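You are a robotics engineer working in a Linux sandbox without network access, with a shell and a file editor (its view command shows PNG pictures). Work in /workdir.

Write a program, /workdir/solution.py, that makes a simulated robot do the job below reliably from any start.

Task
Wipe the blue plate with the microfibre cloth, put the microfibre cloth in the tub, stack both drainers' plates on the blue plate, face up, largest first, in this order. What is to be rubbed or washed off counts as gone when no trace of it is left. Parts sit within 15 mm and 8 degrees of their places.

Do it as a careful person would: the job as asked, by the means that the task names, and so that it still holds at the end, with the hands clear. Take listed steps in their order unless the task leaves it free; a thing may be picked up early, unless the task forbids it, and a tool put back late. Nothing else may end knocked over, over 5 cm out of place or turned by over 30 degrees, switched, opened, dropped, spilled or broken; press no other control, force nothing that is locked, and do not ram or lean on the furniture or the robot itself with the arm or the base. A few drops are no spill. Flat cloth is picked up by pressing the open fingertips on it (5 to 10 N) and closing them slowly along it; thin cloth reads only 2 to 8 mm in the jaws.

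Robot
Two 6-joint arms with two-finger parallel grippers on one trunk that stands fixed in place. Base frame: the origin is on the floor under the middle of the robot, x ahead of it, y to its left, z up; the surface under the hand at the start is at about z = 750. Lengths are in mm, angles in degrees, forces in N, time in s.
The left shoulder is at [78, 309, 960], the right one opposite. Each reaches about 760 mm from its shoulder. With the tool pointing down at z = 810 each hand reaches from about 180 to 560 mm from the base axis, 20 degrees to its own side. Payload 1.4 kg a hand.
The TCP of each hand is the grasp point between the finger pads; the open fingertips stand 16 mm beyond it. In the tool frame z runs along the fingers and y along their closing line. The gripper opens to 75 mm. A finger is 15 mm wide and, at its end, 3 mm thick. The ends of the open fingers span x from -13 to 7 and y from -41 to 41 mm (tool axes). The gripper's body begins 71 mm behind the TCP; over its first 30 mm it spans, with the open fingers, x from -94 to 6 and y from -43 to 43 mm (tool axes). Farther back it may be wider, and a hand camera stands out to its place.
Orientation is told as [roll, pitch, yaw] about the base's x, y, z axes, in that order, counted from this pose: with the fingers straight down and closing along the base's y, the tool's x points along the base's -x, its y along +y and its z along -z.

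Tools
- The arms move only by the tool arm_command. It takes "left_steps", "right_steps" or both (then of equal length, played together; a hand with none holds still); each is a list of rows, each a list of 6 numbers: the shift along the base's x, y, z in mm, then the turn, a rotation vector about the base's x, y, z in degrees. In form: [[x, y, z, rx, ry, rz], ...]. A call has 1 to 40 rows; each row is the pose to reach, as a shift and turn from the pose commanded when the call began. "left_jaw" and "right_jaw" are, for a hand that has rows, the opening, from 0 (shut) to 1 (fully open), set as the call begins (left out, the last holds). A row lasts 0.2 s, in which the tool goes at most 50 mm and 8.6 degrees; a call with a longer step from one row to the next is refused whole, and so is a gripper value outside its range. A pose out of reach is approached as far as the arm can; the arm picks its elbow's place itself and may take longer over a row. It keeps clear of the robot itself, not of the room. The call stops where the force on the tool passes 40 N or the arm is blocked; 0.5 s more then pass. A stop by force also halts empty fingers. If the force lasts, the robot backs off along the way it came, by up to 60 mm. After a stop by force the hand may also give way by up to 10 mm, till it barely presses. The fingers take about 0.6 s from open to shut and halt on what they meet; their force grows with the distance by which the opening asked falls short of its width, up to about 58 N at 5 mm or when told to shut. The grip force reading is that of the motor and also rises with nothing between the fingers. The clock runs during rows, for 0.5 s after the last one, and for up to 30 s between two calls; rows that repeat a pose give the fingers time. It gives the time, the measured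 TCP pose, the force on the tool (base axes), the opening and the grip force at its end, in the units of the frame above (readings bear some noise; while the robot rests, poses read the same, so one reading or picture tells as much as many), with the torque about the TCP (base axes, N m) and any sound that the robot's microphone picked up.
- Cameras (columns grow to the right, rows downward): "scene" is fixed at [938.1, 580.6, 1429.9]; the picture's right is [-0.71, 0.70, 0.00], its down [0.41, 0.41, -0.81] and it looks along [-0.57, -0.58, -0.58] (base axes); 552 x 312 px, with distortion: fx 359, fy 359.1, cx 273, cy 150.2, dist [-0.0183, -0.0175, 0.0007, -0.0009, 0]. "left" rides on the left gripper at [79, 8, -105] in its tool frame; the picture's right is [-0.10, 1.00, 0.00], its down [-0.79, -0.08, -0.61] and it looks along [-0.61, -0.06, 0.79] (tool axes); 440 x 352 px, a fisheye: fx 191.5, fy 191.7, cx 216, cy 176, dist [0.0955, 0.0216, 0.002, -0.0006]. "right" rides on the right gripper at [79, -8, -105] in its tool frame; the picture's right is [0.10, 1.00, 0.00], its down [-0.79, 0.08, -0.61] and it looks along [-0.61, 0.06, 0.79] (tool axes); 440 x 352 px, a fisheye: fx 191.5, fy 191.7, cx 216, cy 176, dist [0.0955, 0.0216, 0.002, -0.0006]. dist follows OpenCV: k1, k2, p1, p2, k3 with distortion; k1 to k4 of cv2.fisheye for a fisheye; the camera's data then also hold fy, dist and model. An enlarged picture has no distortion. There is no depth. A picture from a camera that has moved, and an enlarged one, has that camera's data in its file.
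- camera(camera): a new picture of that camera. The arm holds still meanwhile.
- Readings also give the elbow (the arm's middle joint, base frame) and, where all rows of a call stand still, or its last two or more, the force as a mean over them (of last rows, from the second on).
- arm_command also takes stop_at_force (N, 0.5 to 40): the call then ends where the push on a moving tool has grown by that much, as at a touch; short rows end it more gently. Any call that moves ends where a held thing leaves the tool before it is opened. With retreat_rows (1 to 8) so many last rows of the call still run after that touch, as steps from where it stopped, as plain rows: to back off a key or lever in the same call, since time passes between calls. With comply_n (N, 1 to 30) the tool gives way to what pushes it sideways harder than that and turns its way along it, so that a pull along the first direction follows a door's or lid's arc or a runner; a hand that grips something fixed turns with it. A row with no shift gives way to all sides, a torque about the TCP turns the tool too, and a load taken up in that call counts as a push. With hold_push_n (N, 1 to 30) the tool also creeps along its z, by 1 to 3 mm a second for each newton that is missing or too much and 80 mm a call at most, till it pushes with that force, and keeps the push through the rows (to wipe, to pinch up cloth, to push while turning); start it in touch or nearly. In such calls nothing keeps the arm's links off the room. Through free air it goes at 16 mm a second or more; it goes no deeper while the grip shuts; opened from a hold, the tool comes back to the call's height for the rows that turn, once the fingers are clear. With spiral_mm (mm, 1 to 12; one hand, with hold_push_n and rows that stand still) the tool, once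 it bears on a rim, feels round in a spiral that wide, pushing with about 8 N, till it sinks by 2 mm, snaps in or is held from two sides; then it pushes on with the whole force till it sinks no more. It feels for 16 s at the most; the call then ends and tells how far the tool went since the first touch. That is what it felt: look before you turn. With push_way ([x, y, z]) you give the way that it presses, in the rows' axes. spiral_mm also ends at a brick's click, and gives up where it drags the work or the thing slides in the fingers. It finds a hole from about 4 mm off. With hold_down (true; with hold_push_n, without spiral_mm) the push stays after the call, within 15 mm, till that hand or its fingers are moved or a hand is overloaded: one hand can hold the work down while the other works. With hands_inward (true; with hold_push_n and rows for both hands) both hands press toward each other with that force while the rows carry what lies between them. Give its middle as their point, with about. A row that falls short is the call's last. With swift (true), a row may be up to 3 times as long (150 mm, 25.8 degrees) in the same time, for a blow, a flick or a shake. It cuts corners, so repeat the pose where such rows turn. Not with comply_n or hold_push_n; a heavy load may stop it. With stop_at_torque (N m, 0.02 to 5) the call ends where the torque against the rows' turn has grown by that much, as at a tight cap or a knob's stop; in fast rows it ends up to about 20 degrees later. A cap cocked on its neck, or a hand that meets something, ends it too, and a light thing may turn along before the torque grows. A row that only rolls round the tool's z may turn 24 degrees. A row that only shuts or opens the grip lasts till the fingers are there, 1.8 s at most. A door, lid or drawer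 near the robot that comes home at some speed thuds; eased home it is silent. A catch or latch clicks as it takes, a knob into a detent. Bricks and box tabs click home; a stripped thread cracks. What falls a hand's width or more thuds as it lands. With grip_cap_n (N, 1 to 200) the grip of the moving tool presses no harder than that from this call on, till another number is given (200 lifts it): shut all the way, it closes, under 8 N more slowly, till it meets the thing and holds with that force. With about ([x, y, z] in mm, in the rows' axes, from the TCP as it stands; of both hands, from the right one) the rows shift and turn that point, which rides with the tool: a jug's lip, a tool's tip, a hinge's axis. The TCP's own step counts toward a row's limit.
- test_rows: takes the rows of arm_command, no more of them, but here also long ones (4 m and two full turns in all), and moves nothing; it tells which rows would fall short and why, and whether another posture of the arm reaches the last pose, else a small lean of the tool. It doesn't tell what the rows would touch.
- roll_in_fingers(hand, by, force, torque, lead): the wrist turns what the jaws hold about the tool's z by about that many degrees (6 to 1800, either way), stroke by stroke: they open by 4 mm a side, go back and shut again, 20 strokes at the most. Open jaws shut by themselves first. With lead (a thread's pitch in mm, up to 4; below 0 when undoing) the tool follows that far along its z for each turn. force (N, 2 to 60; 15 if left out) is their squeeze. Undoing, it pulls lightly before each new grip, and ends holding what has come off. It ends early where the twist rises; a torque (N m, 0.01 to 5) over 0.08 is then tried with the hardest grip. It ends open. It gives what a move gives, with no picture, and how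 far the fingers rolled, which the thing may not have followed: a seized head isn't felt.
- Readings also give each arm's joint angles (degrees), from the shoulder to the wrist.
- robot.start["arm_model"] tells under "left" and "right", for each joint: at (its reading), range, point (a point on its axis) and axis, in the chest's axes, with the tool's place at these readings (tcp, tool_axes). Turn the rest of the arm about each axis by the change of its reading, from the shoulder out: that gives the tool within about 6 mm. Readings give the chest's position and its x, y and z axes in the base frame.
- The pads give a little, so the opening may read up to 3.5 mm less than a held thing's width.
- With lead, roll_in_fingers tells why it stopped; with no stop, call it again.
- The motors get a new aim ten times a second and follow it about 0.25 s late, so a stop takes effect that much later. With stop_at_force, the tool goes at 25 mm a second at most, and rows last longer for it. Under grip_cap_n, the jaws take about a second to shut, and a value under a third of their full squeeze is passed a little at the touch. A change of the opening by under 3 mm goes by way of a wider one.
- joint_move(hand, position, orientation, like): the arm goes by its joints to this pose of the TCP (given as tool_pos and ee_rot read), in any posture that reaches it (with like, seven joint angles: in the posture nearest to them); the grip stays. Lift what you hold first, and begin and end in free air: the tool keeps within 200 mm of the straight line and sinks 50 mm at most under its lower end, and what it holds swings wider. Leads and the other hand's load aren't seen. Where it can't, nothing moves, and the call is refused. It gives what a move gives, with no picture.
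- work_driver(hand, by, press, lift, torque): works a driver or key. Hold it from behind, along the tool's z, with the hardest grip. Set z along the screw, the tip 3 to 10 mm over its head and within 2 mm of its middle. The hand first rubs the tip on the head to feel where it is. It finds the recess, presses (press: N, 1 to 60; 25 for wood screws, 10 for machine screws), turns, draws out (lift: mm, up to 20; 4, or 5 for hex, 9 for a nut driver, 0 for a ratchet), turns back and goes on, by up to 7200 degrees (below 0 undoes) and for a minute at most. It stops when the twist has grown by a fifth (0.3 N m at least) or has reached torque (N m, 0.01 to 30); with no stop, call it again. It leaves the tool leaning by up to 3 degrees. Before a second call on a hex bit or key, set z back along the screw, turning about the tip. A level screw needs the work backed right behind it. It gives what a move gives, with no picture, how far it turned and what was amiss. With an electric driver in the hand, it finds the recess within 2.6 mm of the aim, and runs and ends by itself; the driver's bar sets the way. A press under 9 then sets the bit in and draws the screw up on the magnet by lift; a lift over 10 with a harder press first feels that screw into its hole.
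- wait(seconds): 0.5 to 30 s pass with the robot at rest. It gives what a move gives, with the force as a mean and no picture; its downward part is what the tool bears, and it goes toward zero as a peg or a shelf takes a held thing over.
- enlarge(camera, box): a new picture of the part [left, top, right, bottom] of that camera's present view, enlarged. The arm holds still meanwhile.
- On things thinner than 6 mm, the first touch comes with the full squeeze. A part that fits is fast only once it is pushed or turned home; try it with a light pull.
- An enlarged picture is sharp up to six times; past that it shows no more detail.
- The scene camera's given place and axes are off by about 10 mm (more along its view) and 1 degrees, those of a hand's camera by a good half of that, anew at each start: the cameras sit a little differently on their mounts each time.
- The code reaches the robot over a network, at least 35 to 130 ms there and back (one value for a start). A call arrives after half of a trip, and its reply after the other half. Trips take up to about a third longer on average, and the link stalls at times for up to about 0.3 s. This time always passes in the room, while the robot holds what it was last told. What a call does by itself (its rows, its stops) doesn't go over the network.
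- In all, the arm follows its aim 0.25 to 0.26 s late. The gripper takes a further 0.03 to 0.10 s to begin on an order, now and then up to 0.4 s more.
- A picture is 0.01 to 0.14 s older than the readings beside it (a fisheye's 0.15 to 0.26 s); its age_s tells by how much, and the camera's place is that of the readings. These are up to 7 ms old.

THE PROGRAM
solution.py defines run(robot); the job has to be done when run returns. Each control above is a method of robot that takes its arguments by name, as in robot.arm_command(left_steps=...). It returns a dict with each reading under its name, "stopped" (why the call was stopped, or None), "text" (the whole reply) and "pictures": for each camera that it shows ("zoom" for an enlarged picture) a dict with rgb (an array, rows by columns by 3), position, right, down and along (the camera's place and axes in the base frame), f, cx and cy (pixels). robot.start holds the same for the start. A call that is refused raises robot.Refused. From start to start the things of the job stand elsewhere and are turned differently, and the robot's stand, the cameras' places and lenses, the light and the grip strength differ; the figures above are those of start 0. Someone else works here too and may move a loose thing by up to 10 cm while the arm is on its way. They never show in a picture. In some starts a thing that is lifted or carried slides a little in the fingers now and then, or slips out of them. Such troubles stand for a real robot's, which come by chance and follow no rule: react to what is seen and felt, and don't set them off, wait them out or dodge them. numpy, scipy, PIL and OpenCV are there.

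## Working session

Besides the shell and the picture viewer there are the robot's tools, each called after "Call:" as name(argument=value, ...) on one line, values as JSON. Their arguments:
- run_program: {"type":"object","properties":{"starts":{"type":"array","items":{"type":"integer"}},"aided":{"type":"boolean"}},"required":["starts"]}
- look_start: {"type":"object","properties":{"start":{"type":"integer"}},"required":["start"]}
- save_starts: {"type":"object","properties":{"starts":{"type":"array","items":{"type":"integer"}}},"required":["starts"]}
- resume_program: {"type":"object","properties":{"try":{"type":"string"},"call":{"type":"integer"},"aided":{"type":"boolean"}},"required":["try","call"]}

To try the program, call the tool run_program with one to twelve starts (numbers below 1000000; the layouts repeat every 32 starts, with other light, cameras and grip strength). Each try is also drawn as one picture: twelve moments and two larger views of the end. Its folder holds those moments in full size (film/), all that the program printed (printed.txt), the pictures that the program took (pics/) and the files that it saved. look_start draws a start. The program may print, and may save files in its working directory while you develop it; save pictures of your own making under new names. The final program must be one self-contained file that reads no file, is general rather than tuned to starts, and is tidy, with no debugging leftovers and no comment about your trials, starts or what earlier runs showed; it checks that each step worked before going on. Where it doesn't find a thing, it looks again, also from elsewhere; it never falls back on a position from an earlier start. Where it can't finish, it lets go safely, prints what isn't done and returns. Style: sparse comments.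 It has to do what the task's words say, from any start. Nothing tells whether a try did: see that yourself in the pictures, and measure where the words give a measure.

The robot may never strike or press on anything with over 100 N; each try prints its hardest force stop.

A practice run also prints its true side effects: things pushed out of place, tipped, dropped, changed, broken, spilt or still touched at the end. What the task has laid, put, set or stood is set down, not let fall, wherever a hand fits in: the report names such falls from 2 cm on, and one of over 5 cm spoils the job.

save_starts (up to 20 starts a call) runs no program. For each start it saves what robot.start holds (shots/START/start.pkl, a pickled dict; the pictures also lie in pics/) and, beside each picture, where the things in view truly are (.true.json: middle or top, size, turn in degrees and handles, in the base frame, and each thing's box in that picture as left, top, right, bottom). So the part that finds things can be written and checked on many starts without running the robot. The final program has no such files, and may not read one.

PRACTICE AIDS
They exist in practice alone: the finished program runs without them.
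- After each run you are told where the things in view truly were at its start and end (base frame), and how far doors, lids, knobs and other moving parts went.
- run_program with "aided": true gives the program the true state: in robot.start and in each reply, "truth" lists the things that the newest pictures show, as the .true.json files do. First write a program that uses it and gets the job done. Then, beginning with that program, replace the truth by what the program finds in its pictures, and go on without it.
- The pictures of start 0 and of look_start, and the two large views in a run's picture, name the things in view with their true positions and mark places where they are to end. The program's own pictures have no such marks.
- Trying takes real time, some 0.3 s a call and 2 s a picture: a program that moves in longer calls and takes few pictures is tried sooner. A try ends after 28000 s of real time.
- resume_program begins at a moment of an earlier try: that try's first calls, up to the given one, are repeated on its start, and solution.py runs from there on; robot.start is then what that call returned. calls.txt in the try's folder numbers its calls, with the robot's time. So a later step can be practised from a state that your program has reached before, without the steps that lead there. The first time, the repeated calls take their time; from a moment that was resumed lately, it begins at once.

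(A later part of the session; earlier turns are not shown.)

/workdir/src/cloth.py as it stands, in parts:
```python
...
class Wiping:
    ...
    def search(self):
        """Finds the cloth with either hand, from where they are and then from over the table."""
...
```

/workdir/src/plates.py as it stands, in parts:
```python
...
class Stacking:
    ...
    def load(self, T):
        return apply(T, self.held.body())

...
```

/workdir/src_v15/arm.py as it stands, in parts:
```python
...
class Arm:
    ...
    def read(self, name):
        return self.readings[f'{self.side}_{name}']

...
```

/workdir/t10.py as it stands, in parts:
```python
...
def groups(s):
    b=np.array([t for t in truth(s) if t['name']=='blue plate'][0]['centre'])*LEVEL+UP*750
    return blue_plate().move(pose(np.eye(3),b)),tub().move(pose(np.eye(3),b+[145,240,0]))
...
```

View /workdir/runs/016_start46/film.png

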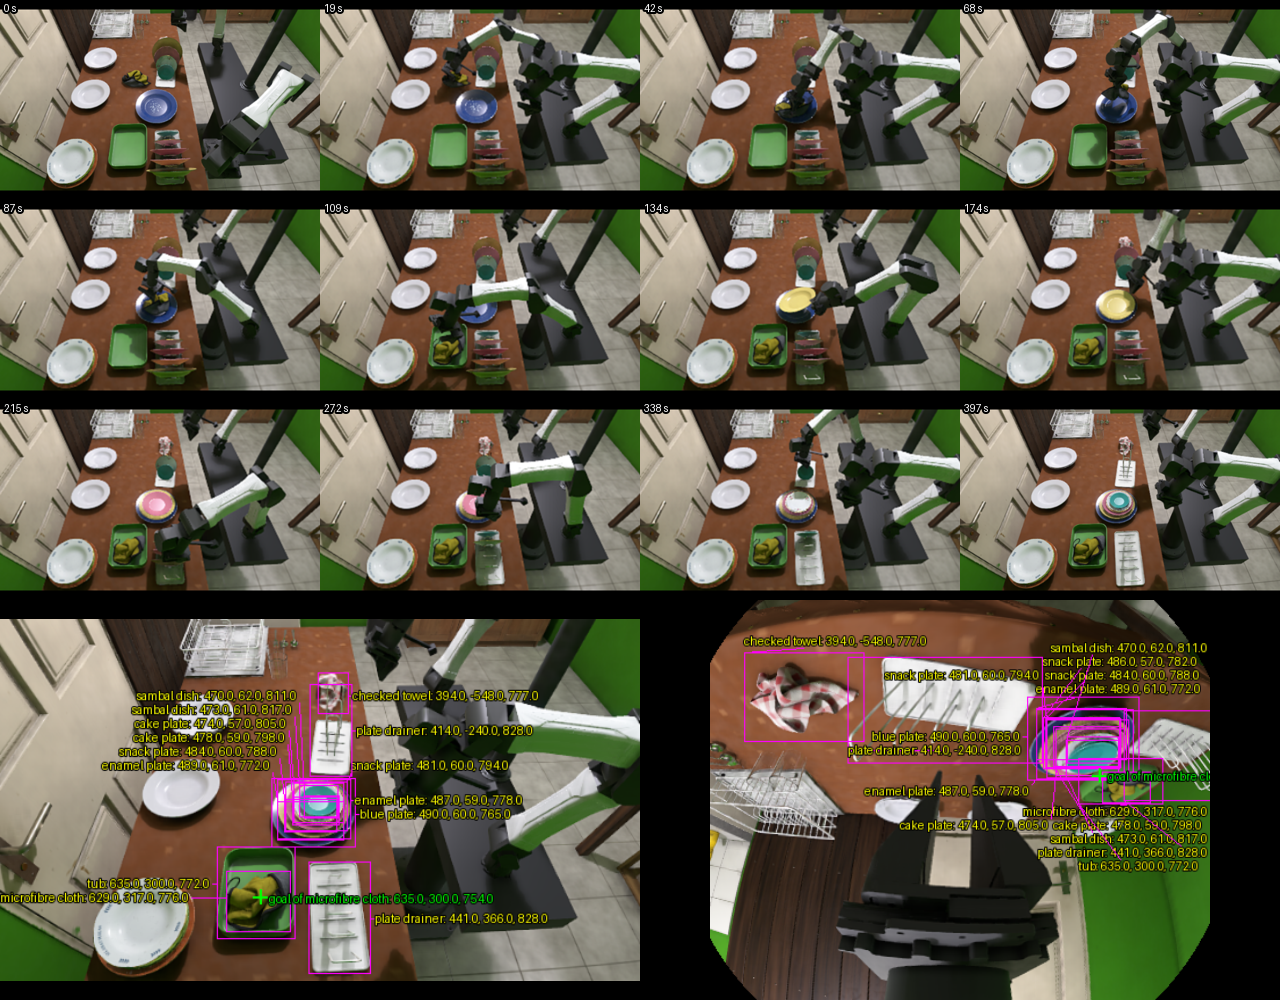

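```bash
cd /workdir; for s in 43 49; do echo == $s; grep -n -E "overview|has_moved|> (lay|wipe|take|mark)" runs/016_start$s/trace.txt | cut -c1-150; done; for s in 41 42 45 46 47; do echo == $s; grep -E "< misfit|> nudge" runs/016_start$s/trace.txt | cut -c1-110; done
```

```text
== 43
13:   8.2 c9   > take
18:  11.8 c11   > mark right stack
22:  13.8 c14     fit#9 mark/overview 0.89 [1.] x [0.1 0.4 0. ] 
23:  13.8 c14     < overview [ 5.8 22.   0. ]
35:  31.8 c23  > wipe right
38:  35.2 c25     fit#11 has_moved/overview 0.67 [0.7] x [-0. -0.  0.] 
39:  35.2 c25     < overview [ 5.5 22.   0. ]
40:  35.2 c25    < has_moved False
53:  66.2 c35  > lay right
56:  68.8 c37     fit#14 has_moved/overview 0.69 [0.7] x [-0.  0.  0.] 
57:  68.8 c37     < overview [ 4.  22.5  0. ]
58:  68.8 c37    < has_moved False
62:  75.4 c40  > take
66:  78.2 c41   > mark left tub
70:  81.0 c44     fit#16 mark/overview 0.63 [0.7] x [ 0.2  0.2 -0.3] 
71:  81.0 c44     < overview [ 8.6 11.6 -0. ]
83:  98.9 c53  > lay left
86: 102.2 c55     fit#18 has_moved/overview 0.62 [0.7] x [ 0.   0.2 -0.1] 
87: 102.2 c55     < overview [ 9.6 22.9 -0. ]
88: 102.2 c55    < has_moved True
91: 104.2 c57     fit#19 has_moved/overview 0.57 [0.6] x [-0.  -0.2 -0.3] 
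92: 104.2 c57     < overview [ 7.   0.3 -0. ]
93: 104.2 c57    < has_moved True
96: 106.1 c59     fit#20 has_moved/overview 0.58 [0.6] x [ 0.  -0.  -0.2] 
97: 106.1 c59     < overview [ 9.6 11.2 -0. ]
98: 106.1 c59    < has_moved False
== 49
11:   4.7 c7   > take
16:   8.3 c9    > mark right stack
20:  10.5 c12     fit#9 mark/overview 0.88 [0.9] x [0.6 0.2 0. ] 
21:  10.5 c12     < overview [28.9  8.   0. ]
33:  29.0 c21  > wipe right
36:  32.4 c23     fit#11 has_moved/overview 0.78 [0.8] x [-0.  0.  0.] 
37:  32.4 c23     < overview [28.7  8.3  0. ]
38:  32.4 c23    < has_moved False
51:  63.8 c33  > lay right
54:  66.6 c35     fit#14 has_moved/overview 0.80 [0.9] x [ 0. -0.  0.] 
55:  66.6 c35     < overview [30.7  7.1  0. ]
56:  66.6 c35    < has_moved False
60:  72.8 c38  > take
64:  75.5 c39   > mark left tub
68:  77.9 c42     fit#16 mark/overview 0.67 [0.7] x [0.5 0.1 0. ] 
69:  77.9 c42     < overview [24.1  3.5  0. ]
84:  96.3 c53  > lay left
87:  99.7 c55     fit#19 has_moved/overview 0.63 [0.7] x [ 0.1  0.3 -0.4] 
88:  99.7 c55     < overview [27.4 18.7  0. ]
89:  99.7 c55    < has_moved True
92: 102.5 c57     fit#20 has_moved/overview 0.62 [0.7] x [-0.1 -0.3  0. ] 
93: 102.5 c57     < overview [ 21. -11.   0.]
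94: 102.5 c57    < has_moved True
97: 105.2 c59     fit#21 has_moved/overview 0.62 [0.7] x [-0.   0.3 -0. ] 
98: 105.2 c59     < overview [24.1 18.3  0. ]
99: 105.2 c59    < has_moved True
102: 107.7 c61     fit#22 has_moved/overview 0.60 [0.6] x [ 0.1 -0.  -0.5] 
103: 107.7 c61     < overview [28.5  3.1 -0. ]
104: 107.7 c61    < has_moved False
== 41
 137.5 c77   < misfit [-2.5  2.4 -0. ] top-under [ 2.5 -2.4  6.9] n [-0.1 -0.1] top z 784.7 
 171.5 c101  < misfit [ 2.9  0.4 -0. ] top-under [-4.5  0.8  6.2] n [ 0.  -0.1] top z 790.9 
 199.0 c120  < misfit [1.  1.2 0. ] top-under [ 1.  -0.2  1.4] n [0.1 0. ] top z 792.3 
 230.0 c140  < misfit [ 3.4 -1.1 -0. ] top-under [-2.   2.1  6.8] n [-1.3 -0.7] top z 799.0 
 259.6 c160  < misfit [ 5.1 -2.4 -0. ] top-under [-3.2  1.7  6. ] n [-0.3 -0.3] top z 805.0 
 289.8 c183  < misfit [-1.   4.2  0. ] top-under [ 7.1 -6.5  0.6] n [-0.1  0. ] top z 805.6 
 319.3 c203  < misfit [3.1 4.3 0. ] top-under [-3.1 -2.3  6. ] n [-1.4  0.1] top z 811.5 
 349.2 c224  < misfit [ 9.6  1.  -0. ] top-under [-5.6  4.8  5. ] n [0.2 0. ] top z 816.6 
 349.2 c224 > nudge right
 349.2 c225   < misfit [10.3  1.3 -0. ] top-under [-6.6  4.8  5.2] n [0.4 0.1] top z 816.9 
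 359.3 c227   < misfit [ 6.3 -4.1 -0. ] top-under [-0.8  8.5  5.8] n [-0.7  0.5] top z 817.3 
 370.7 c235  < misfit [ 9.2 17.3  0. ] top-under [ -3.8 -12.8   5. ] n [-1.   0.7] top z 816.7 
 370.7 c235 > nudge right
 370.7 c236   < misfit [11.1 19.5  0. ] top-under [ -5.9 -14.6   4.8] n [-1.1 -0.1] top z 816.5 
 373.8 c238   < misfit [11.5 19.6 -0. ] top-under [ -6.4 -14.7   5.1] n [-1.1 -0.1] top z 816.7 
 383.3 c245  < misfit [ 1.5  5.4 -0. ] top-under [ 3.6 -0.4  5.5] n [-1.6 -0.3] top z 817.1 
 413.9 c265  < misfit [14.5 -8.9  0. ] top-under [-13.9  10.8   5.7] n [-0.6 -0.4] top z 823.0 
 413.9 c265 > nudge left
 413.9 c266   < misfit [15.3 -9.3  0. ] top-under [-14.8  11.2   6. ] n [-0.7 -0.4] top z 823.2 
 419.2 c268   < misfit [15.8 -9.3 -0. ] top-under [-15.3  11.3   6.4] n [-1.  -0.1] top z 823.7 
 431.7 c277  < misfit [ 4.8 -2.7 -0. ] top-under [-4.4  4.6  6.5] n [-1.2 -0.3] top z 823.8 
== 42
 134.3 c77   < misfit [2.  2.2 0. ] top-under [-2.  -2.2  6.5] n [ 0.8 -0.2] top z 784.1 
 167.7 c101  < misfit [ 5.5  0.3 -0. ] top-under [-4.3  1.3  7. ] n [ 0.3 -0. ] top z 791.0 
 199.5 c126  < misfit [2.7 2.7 0. ] top-under [ 1.4 -1.   1.1] n [ 0.4 -0. ] top z 792.2 
 228.1 c146  < misfit [ 3.4 -0.2 -0. ] top-under [-1.9  1.6  6.5] n [-1.5 -0.5] top z 798.6 
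 257.9 c169  < misfit [ 0.8 -0.2 -0. ] top-under [1.2 0.5 6.1] n [-0.4 -0.4] top z 804.6 
 284.7 c189  < misfit [6.5 1.2 0. ] top-under [-0.9 -1.   0.4] n [-0.2 -0.3] top z 805.0 
 315.9 c213  < misfit [ 5.7  0.3 -0. ] top-under [-3.7 -0.2  6.1] n [ 0.  -0.1] top z 811.2 
 346.2 c236  < misfit [-0.9  1.  -0. ] top-under [7.8 0.3 5.6] n [0.5 0.5] top z 816.6 
 377.7 c259  < misfit [19.  -7.8  0. ] top-under [-17.2   8.7   5.2] n [ 1.  -0.3] top z 822.0 
 377.7 c259 > nudge left
 377.7 c260   < misfit [20.3 -8.3  0. ] top-under [-18.5   9.2   5.7] n [ 1.4 -0.4] top z 822.5 
 383.3 c262   < misfit [22.4 -6.4 -0. ] top-under [-20.7   7.3   6.5] n [ 1.4 -0.6] top z 823.4 
 397.5 c272  < misfit [ 6.7  0.3 -0. ] top-under [-4.9  0.7  7.8] n [-0.2  0.5] top z 824.7 
== 45
 141.9 c81   < misfit [-1.8  1.1 -0. ] top-under [ 1.8 -1.1  7. ] n [-0.3 -0.2] top z 785.1 
 177.1 c105  < misfit [1.6 0.2 0. ] top-under [-3.5  0.5  5.7] n [ 0.1 -0.2] top z 790.8 
 205.8 c124  < misfit [7.8 2.8 0. ] top-under [-6.3 -2.4  0.9] n [0.6 0. ] top z 791.8 
 205.8 c124 > nudge right
 205.8 c125   < misfit [8. 3. 0.] top-under [-6.4 -2.5  0.9] n [ 0.8 -0. ] top z 791.8 
 210.5 c127   < misfit [9.4 3.4 0. ] top-under [-7.4 -2.8  1.7] n [ 0.7 -0.1] top z 792.5 
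 220.8 c136  < misfit [6.8 2.1 0. ] top-under [-4.8 -1.3  1.5] n [ 0.3 -0.3] top z 792.4 
 220.8 c136 > nudge right
 220.8 c137   < misfit [6.7 2.1 0. ] top-under [-4.8 -1.2  1.5] n [ 0.3 -0.3] top z 792.4 
 222.6 c139   < misfit [6.7 2.1 0. ] top-under [-4.9 -1.2  1.3] n [ 0.2 -0.2] top z 792.3 
 233.5 c149  < misfit [6.1 2.  0. ] top-under [-4.3 -1.1  1.4] n [ 0.3 -0.3] top z 792.4 
 265.6 c169  < misfit [ 6.1 -1.   0. ] top-under [-4.2  1.6  5.6] n [ 0.6 -0.2] top z 797.8 
 297.8 c192  < misfit [ 2.1  0.1 -0. ] top-under [-0.1  0.1  6.2] n [-1.2 -0.5] top z 804.0 
 328.7 c215  < misfit [2.6 1.7 0. ] top-under [ 4.2 -1.3  1. ] n [-0.3 -0.1] top z 805.0 
 358.4 c235  < misfit [7.  1.1 0. ] top-under [-5.1 -0.8  5.7] n [ 0.7 -0. ] top z 810.8 
 358.4 c235 > nudge right
 358.4 c236   < misfit [ 7.4  1.3 -0. ] top-under [-5.4 -1.   6. ] n [ 0.9 -0.1] top z 811.2 
 363.9 c238   < misfit [ 8.5  0.4 -0. ] top-under [-6.6 -0.2  6. ] n [ 0.9 -0. ] top z 811.2 
 375.3 c248  < misfit [ 0.5 -3.9  0. ] top-under [1.5 4.1 5.9] n [0.6 0.2] top z 811.0 
 404.5 c268  < misfit [6.1 0.3 0. ] top-under [-2.1 -2.4  4. ] n [ 0.1 -0.1] top z 815.3 
 435.4 c288  < misfit [11.7 -6.4  0. ] top-under [-9.8  6.8  5.6] n [-0.4 -0.2] top z 820.9 
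 435.4 c288 > nudge left
 435.4 c289   < misfit [11.7 -6.1  0. ] top-under [-9.7  6.4  5.8] n [-0.4 -0.3] top z 821.1 
 443.3 c291   < misfit [13.5 -5.7 -0. ] top-under [-11.5   5.9   7.2] n [-0.2 -0.1] top z 822.5 
 455.8 c299  < misfit [ 4.7  0.1 -0. ] top-under [-2.7  0.2  7.7] n [-0.2 -0.4] top z 822.9 
== 46
 144.5 c83   < misfit [-0.2 -0.4 -0. ] top-under [0.2 0.4 7. ] n [ 0.1 -0.2] top z 786.3 
 175.3 c103  < misfit [2.9 1.8 0. ] top-under [-3.1 -2.5  5.9] n [ 0.6 -0. ] top z 792.2 
 204.4 c123  < misfit [4.2 2.9 0. ] top-under [-1.1 -1.2  1.1] n [0.6 0.1] top z 793.4 
 238.6 c147  < misfit [ 3.8 -1.2 -0. ] top-under [-2.1  2.3  6.6] n [-0.9 -0.9] top z 799.9 
 268.6 c168  < misfit [ 3.6 -0.4  0. ] top-under [-1.6  0.7  5.7] n [-0.5  0.1] top z 805.6 
 296.9 c187  < misfit [ 4.2 -0.6  0. ] top-under [2.6 1.2 0.7] n [-0.2 -0. ] top z 806.3 
 327.1 c207  < misfit [5.4 2.2 0. ] top-under [-3.5 -2.5  5.9] n [0.3 0.2] top z 812.2 
 360.0 c230  < misfit [3. 1. 0.] top-under [3.9 0.6 4.9] n [ 0.5 -0. ] top z 817.2 
 393.0 c252  < misfit [ 5.7 -2.3  0. ] top-under [-3.8  2.8  5.4] n [-0.4  0.1] top z 822.6 
== 47
 136.7 c83   < misfit [ 3.9 -0.1  0. ] top-under [-3.9  0.1  6.4] n [ 0.8 -0. ] top z 785.3 
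 170.0 c107  < misfit [ 5.4  1.9 -0. ] top-under [-3.4 -1.8  6.9] n [-0.1 -0.2] top z 792.2 
 197.4 c126  < misfit [2.4 1.9 0. ] top-under [3.2 0.9 1. ] n [0.3 0. ] top z 793.2 
 227.4 c148  < misfit [ 5.8 -1.5 -0. ] top-under [-4.   2.5  6.7] n [-1.1 -0.8] top z 799.7 
 254.5 c167  < misfit [5.5 1.  0. ] top-under [-3.5 -1.2  5.9] n [-0.4  0.2] top z 805.6 
 283.5 c189  < misfit [4.3 1.8 0. ] top-under [ 2.5 -1.5  0.4] n [ 0.  -0.1] top z 806.0 
 314.4 c213  < misfit [10.9  8.5  0. ] top-under [-8.9 -8.1  5.7] n [0.2 0.3] top z 811.7 
 314.4 c213 > nudge right
 314.4 c214   < misfit [11.4  8.6  0. ] top-under [-9.4 -8.2  5.8] n [0.2 0.1] top z 811.8 
 319.7 c216   < misfit [12.6  8.9 -0. ] top-under [-10.7  -8.4   6.5] n [-0.6 -0.1] top z 812.4 
 330.1 c226  < misfit [ 5.7  2.8 -0. ] top-under [-3.8 -2.3  6. ] n [-1.1  0.2] top z 811.9 
 361.6 c248  < misfit [4.2 3.8 0. ] top-under [ 2.6 -1.7  3.9] n [0.3 0.5] top z 815.9 
 393.9 c269  < misfit [ 9.7 -4.5  0. ] top-under [-7.8  5.3  5.9] n [0.4 0.8] top z 821.9 
 393.9 c269 > nudge left
 393.9 c270   < misfit [11.  -3.4 -0. ] top-under [-9.1  4.   6.4] n [0.2 0.3] top z 822.2 
 404.3 c272   < misfit [11.4 -3.5 -0. ] top-under [-9.4  4.   7.5] n [-0.2  0.8] top z 823.3 
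 416.8 c280  < misfit [-2.4  3.9 -0. ] top-under [ 4.4 -3.4  8. ] n [-0.6  0.9] top z 823.8 
```

```bash
cd /workdir; cat > slides.py <<'EOF'
import re,sys,glob,numpy as np
for d in sorted(glob.glob(sys.argv[1])):
    L=open(d+'/trace.txt').read().split('\n')
    out=[];cur=None
    for l in L:
        if '> place' in l: cur=[]; out.append(cur)
        m=re.search(r'< sight_held centre.*slope (\S+) pivot (\S+) depth (\S+)',l)
        if m: cur.append([float(x) for x in m.groups()])
    s=' | '.join('%.0f,%.0f,%.0f'%tuple(np.ptp(np.array(c),axis=0)) + '(%.0f)'%c[0][1] for c in out if c)
    P=[re.search(r'array\(\[(.*)\]\)',l) for l in L if 'patch#' in l]
    P=[np.array(m.group(1).split(','),float)[:2].round() if m else None for m in P]
    print(d[-7:], s, ' cloth', *P[:2])
EOF
python3 slides.py 'runs/016_*'; grep -h -E "sound|heard|thud|slid|slip" runs/016_*/trace.txt | head; head -12 runs/016_start41/calls.txt | cut -c1-200
```

```text
start41 0,0,0(-1) | 1,2,0(0) | 0,2,0(1) | 0,0,0(-1) | 0,0,0(-0) | 0,2,0(-2) | 0,2,0(1) | 1,0,0(-2) | 0,1,0(-1)  cloth [ 624. -162.] [ 614. -174.]
start42 0,0,0(-2) | 0,0,0(0) | 0,0,0(2) | 0,0,0(0) | 0,0,0(-1) | 0,0,0(-1) | 0,1,0(-1) | 0,5,0(-1) | 0,1,0(-1)  cloth [ 609. -249.] [ 623. -263.]
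start43 0,0,0(0) | 0,0,0(-1) | 0,0,0(-0) | 0,1,0(-1) | 0,1,0(-1) | 0,0,0(-1) | 0,1,0(-0) | 1,0,0(-0) | 0,1,0(-2)  cloth [ 559. -221.] [ 571. -224.]
start44 0,0,0(1) | 0,0,0(2) | 0,0,0(1) | 0,2,0(1) | 0,2,0(1) | 0,0,0(-0) | 0,1,0(1) | 1,0,0(0) | 1,1,0(-2)  cloth [ 528. -196.] [ 588. -226.]
start45 0,0,0(-1) | 0,0,0(-1) | 0,0,0(0) | 0,0,0(-2) | 0,0,0(-1) | 0,0,0(-2) | 0,1,0(-1) | 1,0,0(-0) | 1,1,0(-1)  cloth [ 553. -217.] [ 569. -232.]
start46 0,0,0(1) | 1,3,0(1) | 0,0,0(-1) | 1,4,0(-1) | 0,0,0(0) | 0,4,0(-1) | 0,2,0(-1) | 0,0,0(-2) | 1,1,0(-1)  cloth [ 613. -165.] [ 624. -182.]
start47 0,0,0(-1) | 0,0,0(1) | 1,1,0(-0) | 0,0,0(-2) | 0,0,0(0) | 0,0,0(-2) | 0,1,0(0) | 1,1,0(-2) | 0,1,0(-0)  cloth [ 616. -172.] [ 616. -184.]
start48 1,0,0(-0) | 0,0,0(-1) | 0,0,0(-2) | 0,0,0(-0) | 0,4,0(-0) | 0,2,0(-0) | 0,2,0(-0) | 1,1,0(-0) | 1,4,0(-2)  cloth [ 591. -318.] [ 621. -318.]
start49 0,1,0(1) | 0,0,0(1) | 0,0,0(-0) | 0,0,0(-0) | 0,1,0(0) | 0,0,0(-1) | 0,1,0(-1) | 1,0,0(1) | 0,1,0(0)  cloth [ 566. -219.] [ 565. -229.]
start50 0,0,0(0) | 0,0,0(3) | 0,0,0(2) | 0,0,0(1) | 0,2,0(0) | 0,0,0(-1) | 0,1,1(2) | 0,0,0(0) | 1,1,0(-1)  cloth [ 622. -210.] [ 611. -226.]
start51 0,1,0(-1) | 0,0,0(-0) | 0,0,0(-0) | 0,2,0(-1) | 0,0,0(1) | 0,0,0(-1) | 0,1,0(-1) | 1,0,0(-2) | 1,10,0(0)  cloth [ 620. -166.] [ 613. -172.]
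start52 0,1,0(-1) | 0,1,0(-1) | 0,0,0(-2) | 0,0,0(-0) | 0,0,0(-1) | 0,0,0(-0) | 0,1,0(-0) | 1,0,0(-2) | 0,1,0(-2)  cloth [ 563. -221.] [ 560. -217.]
1 1.6 s arm_command
2 1.7 s camera
3 4.5 s arm_command
4 4.6 s camera
5 5.1 s camera
6 5.3 s camera
7 5.8 s camera
8 6.3 s camera
9 6.5 s camera
10 6.8 s camera
11 8.3 s arm_command
12 10.8 s arm_command
```

```bash
cd /workdir; cat > drags.py <<'EOF'
import re,sys,glob,numpy as np
R={}
for d in sorted(glob.glob(sys.argv[1])):
    L=open(d+'/trace.txt').read().split('\n')
    k=-1;want=False
    for l in L:
        m=re.search(r'> place (\w+)',l)
        if m: k+=1; side=m.group(1); want=True
        m=re.search(r'< approach \((?:np\.\w+\()?(-?[\d.]+)\)?, (?:np\.\w+\()?(-?[\d.]+)',l)
        if m: b,t=float(m.group(1)),float(m.group(2))
        m=re.search(r'< misfit \[([^\]]*)\]',l)
        if m and want:
            want=False; w=np.array(m.group(1).split(),float)[:2]; u=np.array([np.cos(np.radians(b)),np.sin(np.radians(b))])
            R.setdefault((k,side),[]).append([w@u,u[0]*w[1]-u[1]*w[0],b,t,w[0],w[1]])
np.set_printoptions(precision=1,suppress=True,linewidth=200)
for k,v in sorted(R.items()):
    v=np.array(v); print(k,len(v),'along',v[:,0].round(),'mean %.1f'%v[:,0].mean(),'| across mean %.1f sd %.1f'%(v[:,1].mean(),v[:,1].std()),'| xy',v[:,4:].mean(0),'bearing',v[:,2].mean().round(),'tilt',v[:,3].mean().round())
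EOF
python3 drags.py 'runs/016_*'
```

```text
(0, 'left') 12 along [-3.  0.  1. -4. -2.  0.  3.  0.  2.  0. -3.  0.] mean -0.4 | across mean 1.2 sd 1.5 | xy [0.3 1.2] bearing -32.0 tilt 18.0
(1, 'right') 12 along [3. 5. 4. 3. 1. 3. 6. 3. 5. 4. 2. 3.] mean 3.4 | across mean -1.7 sd 1.1 | xy [3.8 0.6] bearing 35.0 tilt 18.0
(2, 'right') 12 along [2. 4. 6. 4. 8. 5. 3. 4. 6. 3. 3. 2.] mean 4.1 | across mean -1.0 sd 1.4 | xy [3.9 1.6] bearing 35.0 tilt 10.0
(3, 'left') 12 along [3. 3. 4. 4. 6. 4. 6. 6. 7. 3. 6. 4.] mean 4.6 | across mean 1.6 sd 1.1 | xy [ 4.7 -1.3] bearing -35.0 tilt 10.0
(4, 'left') 12 along [ 6.  1.  4. -2.  2.  3.  4. -1.  7. -0.  1.  4.] mean 2.3 | across mean 1.4 sd 1.3 | xy [ 2.6 -0.2] bearing -35.0 tilt 10.0
(5, 'left') 12 along [-3.  5.  3.  1.  1.  4.  2.  3.  6.  2. -1.  3.] mean 2.2 | across mean 3.2 sd 1.1 | xy [3.6 1.4] bearing -35.0 tilt 12.0
(6, 'right') 12 along [ 5.  5.  2.  5.  6.  6. 14.  4.  4.  0.  4. -0.] mean 4.7 | across mean -1.0 sd 1.8 | xy [4.4 1.8] bearing 35.0 tilt 12.0
(7, 'right') 12 along [ 8. -0.  1.  2.  5.  3.  6. -0.  2.  5.  1.  0.] mean 2.8 | across mean -1.4 sd 1.8 | xy [3.1 0.5] bearing 35.0 tilt 7.0
(8, 'left') 12 along [17. 20. 15.  5. 13.  6. 11. 17.  8. 13. 16. 10.] mean 12.5 | across mean 2.6 sd 1.4 | xy [11.7 -5.1] bearing -35.0 tilt 7.0
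```

```bash
cd /workdir; python3 - <<'EOF'
import pickle,glob,cv2,numpy as np
tiles=[]
for d in sorted(glob.glob('runs/016_*')):
    with open(d+'/log.pkl','rb') as f:
        while True:
            try: n,v,s=pickle.load(f)
            except EOFError: break
            if n=='zoom':
                t=cv2.resize(v['rgb'],(380,300),interpolation=cv2.INTER_AREA); cv2.putText(t,d[-2:],(4,16),0,0.6,(255,255,0),2); tiles.append(t); break
im=np.vstack([np.hstack(tiles[i:i+4]) for i in range(0,12,4)])
cv2.imwrite('pics/zooms016.png',im[...,::-1])
EOF
```

```text
(no output)
```

View /workdir/pics/zooms016.png

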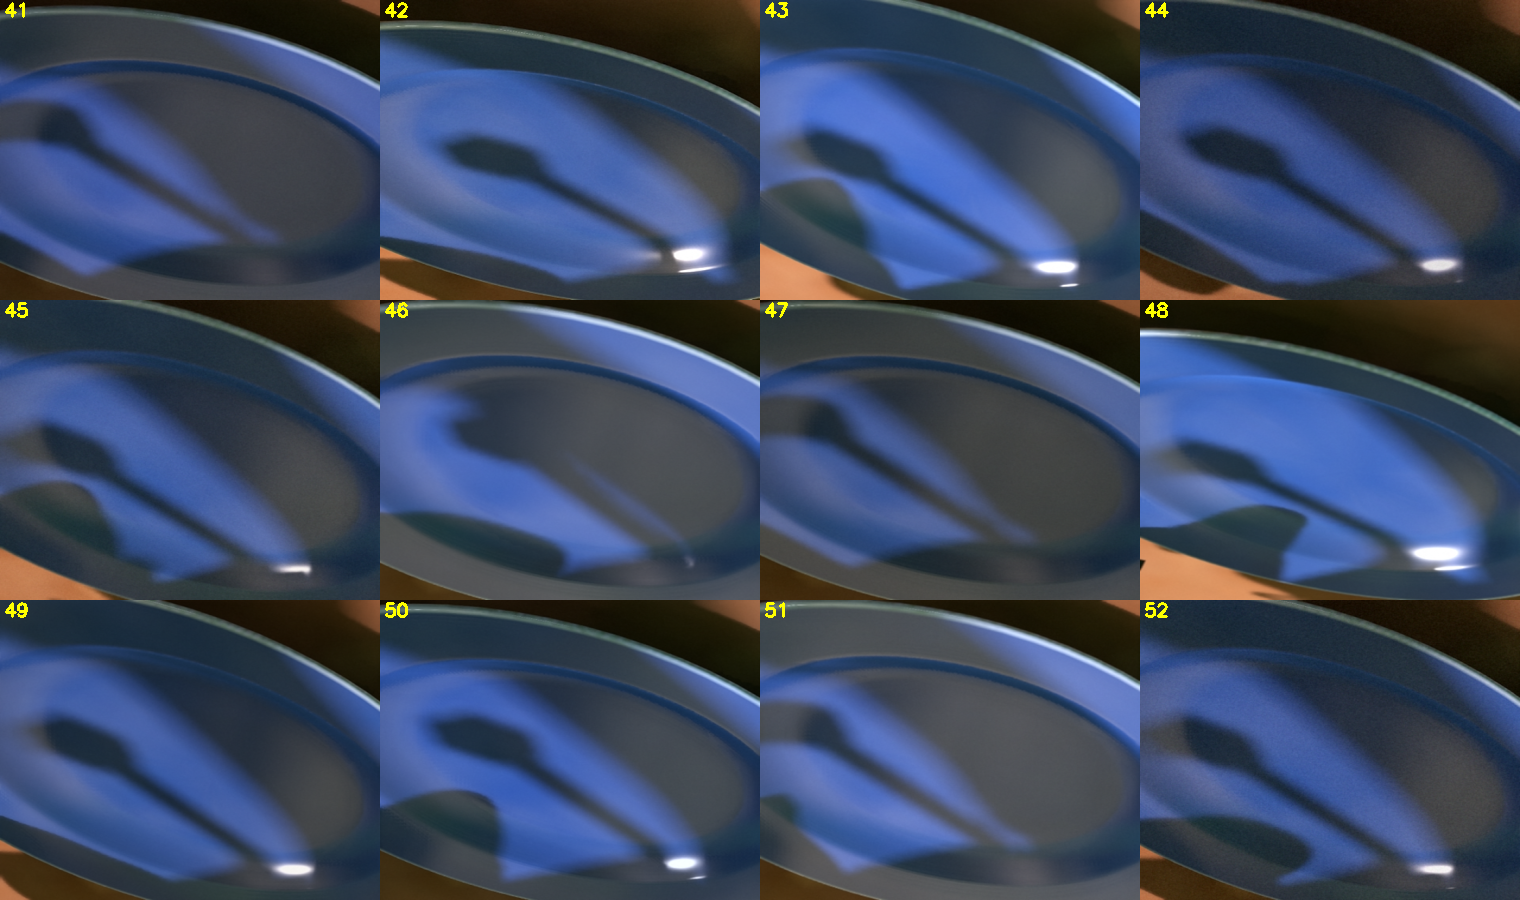

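```bash
cd /workdir; cp -r src src_v16
echo "sight_held scores:"; grep -h "place/sight_held" runs/016_*/trace.txt | awk '{for(i=1;i<=NF;i++) if($i=="place/sight_held") print $(i+1)}' | sort -n | head -12 | tr '\n' ' '
echo; echo "pick:"; grep -h -E "fit#[0-9]+ pick " runs/016_*/trace.txt | sed -E 's/.*pick ([0-9.]+) \[([0-9.]+).*/\1,\2/' | sort -n | head -14 | tr '\n' ' '
echo; grep -h -E "fit#[0-9]+ pick " runs/016_*/trace.txt | sed -E 's/.*pick ([0-9.]+) \[([0-9.]+).*/\2,\1/' | sort -n | head -14 | tr '\n' ' '
echo; echo "place:"; grep -h -E "fit#[0-9]+ place " runs/016_*/trace.txt | sed -E 's/.*place ([0-9.]+) .*/\1/' | sort -n | head -14 | tr '\n' ' '
echo; echo "misfit:"; grep -h -E "fit#[0-9]+ (nudge/)?misfit " runs/016_*/trace.txt | sed -E 's/.*misfit ([0-9.]+) \[.* ([0-9.]+) *\] x.*/\2,\1/' | sort -n | head -14 | tr '\n' ' '
echo; echo "cloth openings:"; grep -h " push " runs/016_*/trace.txt | sed -E 's/.* op ([0-9.]+) .*/\1/' | sort -n | uniq -c | head -8 | tr '\n' ' '
echo; echo "plate openings:"; grep -h -A1 "> lift" runs/016_*/trace.txt | grep " op " | sed -E 's/.* op ([0-9.]+) .*/\1/' | sort -n | uniq -c | tr '\n' ' '
echo; echo "empty:"; grep -h -A6 "> nudge" runs/016_*/trace.txt | grep "jaw0" | sed -E 's/.* op ([0-9.]+) .*/\1/' | sort -n | uniq -c | tr '\n' ' '; awk 'length>120{print FILENAME": "FNR}' src/{kin,cam,fit,things,arm,room,cloth,plates}.py
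```

```text
sight_held scores:
0.67 0.69 0.70 0.70 0.71 0.71 0.71 0.72 0.73 0.73 0.73 0.74 
pick:
0.54,0.6 0.54,0.6 0.55,0.7 0.55,0.7 0.55,0.8 0.56,0.7 0.57,0.6 0.57,0.7 0.57,0.7 0.57,0.8 0.58,0.6 0.58,0.6 0.58,0.7 0.58,0.7 
0.6,0.54 0.6,0.54 0.6,0.57 0.6,0.58 0.6,0.58 0.6,0.59 0.6,0.60 0.6,0.60 0.6,0.62 0.6,0.62 0.6,0.64 0.6,0.64 0.7,0.55 0.7,0.55 
place:
0.54 0.55 0.56 0.56 0.57 0.57 0.57 0.57 0.58 0.60 0.63 0.66 0.67 0.68 
misfit:
0.8,0.76 0.8,0.78 0.8,0.78 0.8,0.88 0.9,0.62 0.9,0.63 0.9,0.65 0.9,0.66 0.9,0.66 0.9,0.68 0.9,0.69 0.9,0.71 0.9,0.71 0.9,0.72 
cloth openings:
      3 7.4       3 8.1       3 8.2       3 9.6       1 9.8       3 10.0       8 10.1       3 10.3 
plate openings:
      1 2.1      15 2.4      10 2.5      21 2.6       6 2.7      11 2.8      16 2.9       6 3.0       9 3.1       7 3.2       4 3.3       1 3.5       1 4.0 
empty:
     17 0.0 src/room.py: 91
src/plates.py: 132
src/plates.py: 197
```

```bash
cd /workdir; grep -E "fit#[0-9]+ (pick|place) 0\.5[0-7]" runs/016_*/trace.txt | sed 's/runs.//; s/.trace.txt//' | cut -c1-150 | head -24; cat showlog.py
```

```text
016_start41: 144.2 c82   fit#32 pick 0.57 [0.7 0.3 0.6 0.7] x [ 0.   0.5  0.  -0.1  0.9 -0.2 -0.   0.4 -0.3] 
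016_start42: 124.2 c69   fit#26 place 0.57 [0.6] x [-0.4  0.2 -0.6 -0.5 -0.4 -0.1 -0.2 -0.2 -0. ] WIDE
016_start42: 141.4 c82   fit#32 pick 0.56 [0.7 0.3 0.6 0.7] x [ 0.3 -0.  -0.2  0.3  1.2 -0.2  0.1  0.5 -0.3] 
016_start43: 150.2 c89   fit#34 pick 0.55 [0.8 0.3 0.5 0.6] x [-0.6  0.  -0.3  0.5  0.7 -0.6  0.2  0.3 -0.2] 
016_start45: 113.5 c62   fit#24 pick 0.57 [0.8 0.7 0.6 0.4 0.4] x [-0.4 -0.1  0.  -0.  -0.   0.1 -0.  -0.   0.1] WIDE
016_start45: 148.9 c86   fit#33 pick 0.55 [0.7 0.4 0.5 0.6] x [-1.4  0.  -0.5  0.3  0.4 -0.3  0.1  0.2 -0.2] 
016_start46: 133.7 c75   fit#28 place 0.57 [0.6] x [-0.1 -0.2 -0.7 -0.2 -0.5  0.3 -0.1 -0.2 -0. ] 
016_start46: 133.7 c75   fit#29 place 0.57 [0.6] x [-0.1 -0.2 -0.7 -0.2 -0.5  0.3 -0.1 -0.2 -0. ] WIDE
016_start46: 133.7 c75   fit#30 place 0.54 [0.6] x [ 0.  -0.2 -0.  -0.  -0.  -0.1 -0.  -0.1  0. ] WIDE
016_start47: 144.0 c88   fit#32 pick 0.54 [0.6 0.4 0.5 0.6] x [-0.1  0.1 -0.1  0.2  0.8 -0.5  0.1  0.4 -0.2] 
016_start47: 144.0 c88   fit#34 pick 0.57 [0.6 0.5 0.6 0.6] x [-0.1  0.3 -0.   0.   0.  -0.4  0.1  0.1 -0. ] WIDE
016_start49: 133.9 c77   fit#29 place 0.55 [0.6] x [ 0.3 -0.2 -0.5  0.4 -0.4 -0.1  0.2 -0.2  0. ] 
016_start49: 133.9 c77   fit#30 place 0.56 [0.6] x [ 0.4 -0.2 -0.5  0.4 -0.4 -0.1  0.2 -0.2  0. ] WIDE
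016_start49: 133.9 c77   fit#31 place 0.56 [0.6] x [ 0.6 -0.3 -0.   0.  -0.  -0.1  0.  -0.2 -0. ] WIDE
016_start49: 135.9 c79   fit#33 place 0.57 [0.6] x [ 0.5 -0.   0.1 -0.2  0.1  0.1 -0.1  0.  -0. ] 
016_start49: 151.7 c90   fit#38 pick 0.57 [0.7 0.4 0.6 0.6] x [-0.8  0.4 -0.1  0.1  1.1 -0.6  0.   0.5 -0.4] 
016_start50: 140.3 c83   fit#30 pick 0.54 [0.6 0.4 0.4 0.7] x [ 0.2  0.3  0.3 -0.4  0.3  0.3 -0.2  0.1 -0.1] 
016_start50: 140.3 c83   fit#32 pick 0.55 [0.7 0.5 0.3 0.8] x [ 0.5  0.5  0.   0.  -0.  -0.2  0.1 -0.   0.1] WIDE
import sys,pickle,numpy as np,cv2
from dev import *
def entries(run):
    L=[]
    with open(run+'/log.pkl','rb') as f:
        while True:
            try: L.append(pickle.load(f))
            except EOFError: return L
def viewof(d):
    v=View.__new__(View); v.__dict__=dict(d); return v
def render(e,scale,mask=False):
    name,d,sets=e; v=viewof(d); im=v.rgb.copy()
    if mask: im[~v.clear]=im[~v.clear]//2+np.array([40,0,0],np.uint8)
    k=scale*440/im.shape[1]; im=cv2.resize(im,None,fx=k,fy=k,interpolation=cv2.INTER_CUBIC)
    for ps,c in list(zip(sets,((255,255,255),(0,255,255))))[:1]:
        for p in ps:
            for u,w in v.project(p):
                if abs(u)<5000 and abs(w)<5000: cv2.circle(im,(int((u+.5)*k),int((w+.5)*k)),1,(255,0,0),-1)
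    return im
if __name__=='__main__':
    scale=float(sys.argv[1]); ims=[];lab=[]
    for a in sys.argv[2:]:
        run,sel=a.split(':',1); L=entries('runs/'+run)
        for k in np.atleast_1d(eval(f'np.arange(len(L))[{sel}]')):
            ims.append(render(L[k],scale)); lab.append(f'{run} {k} {L[k][0]}')
    sheet(ims,'pics/a.png',min(len(ims),int(1800/(440*scale))),lab)
```

```bash
cd /workdir; python3 showlog.py 1.0 "016_start50:[30,32,33]" "016_start47:[32]" "016_start46:[28,29]" "016_start49:[29,33]"
```

```text
(no output)
```

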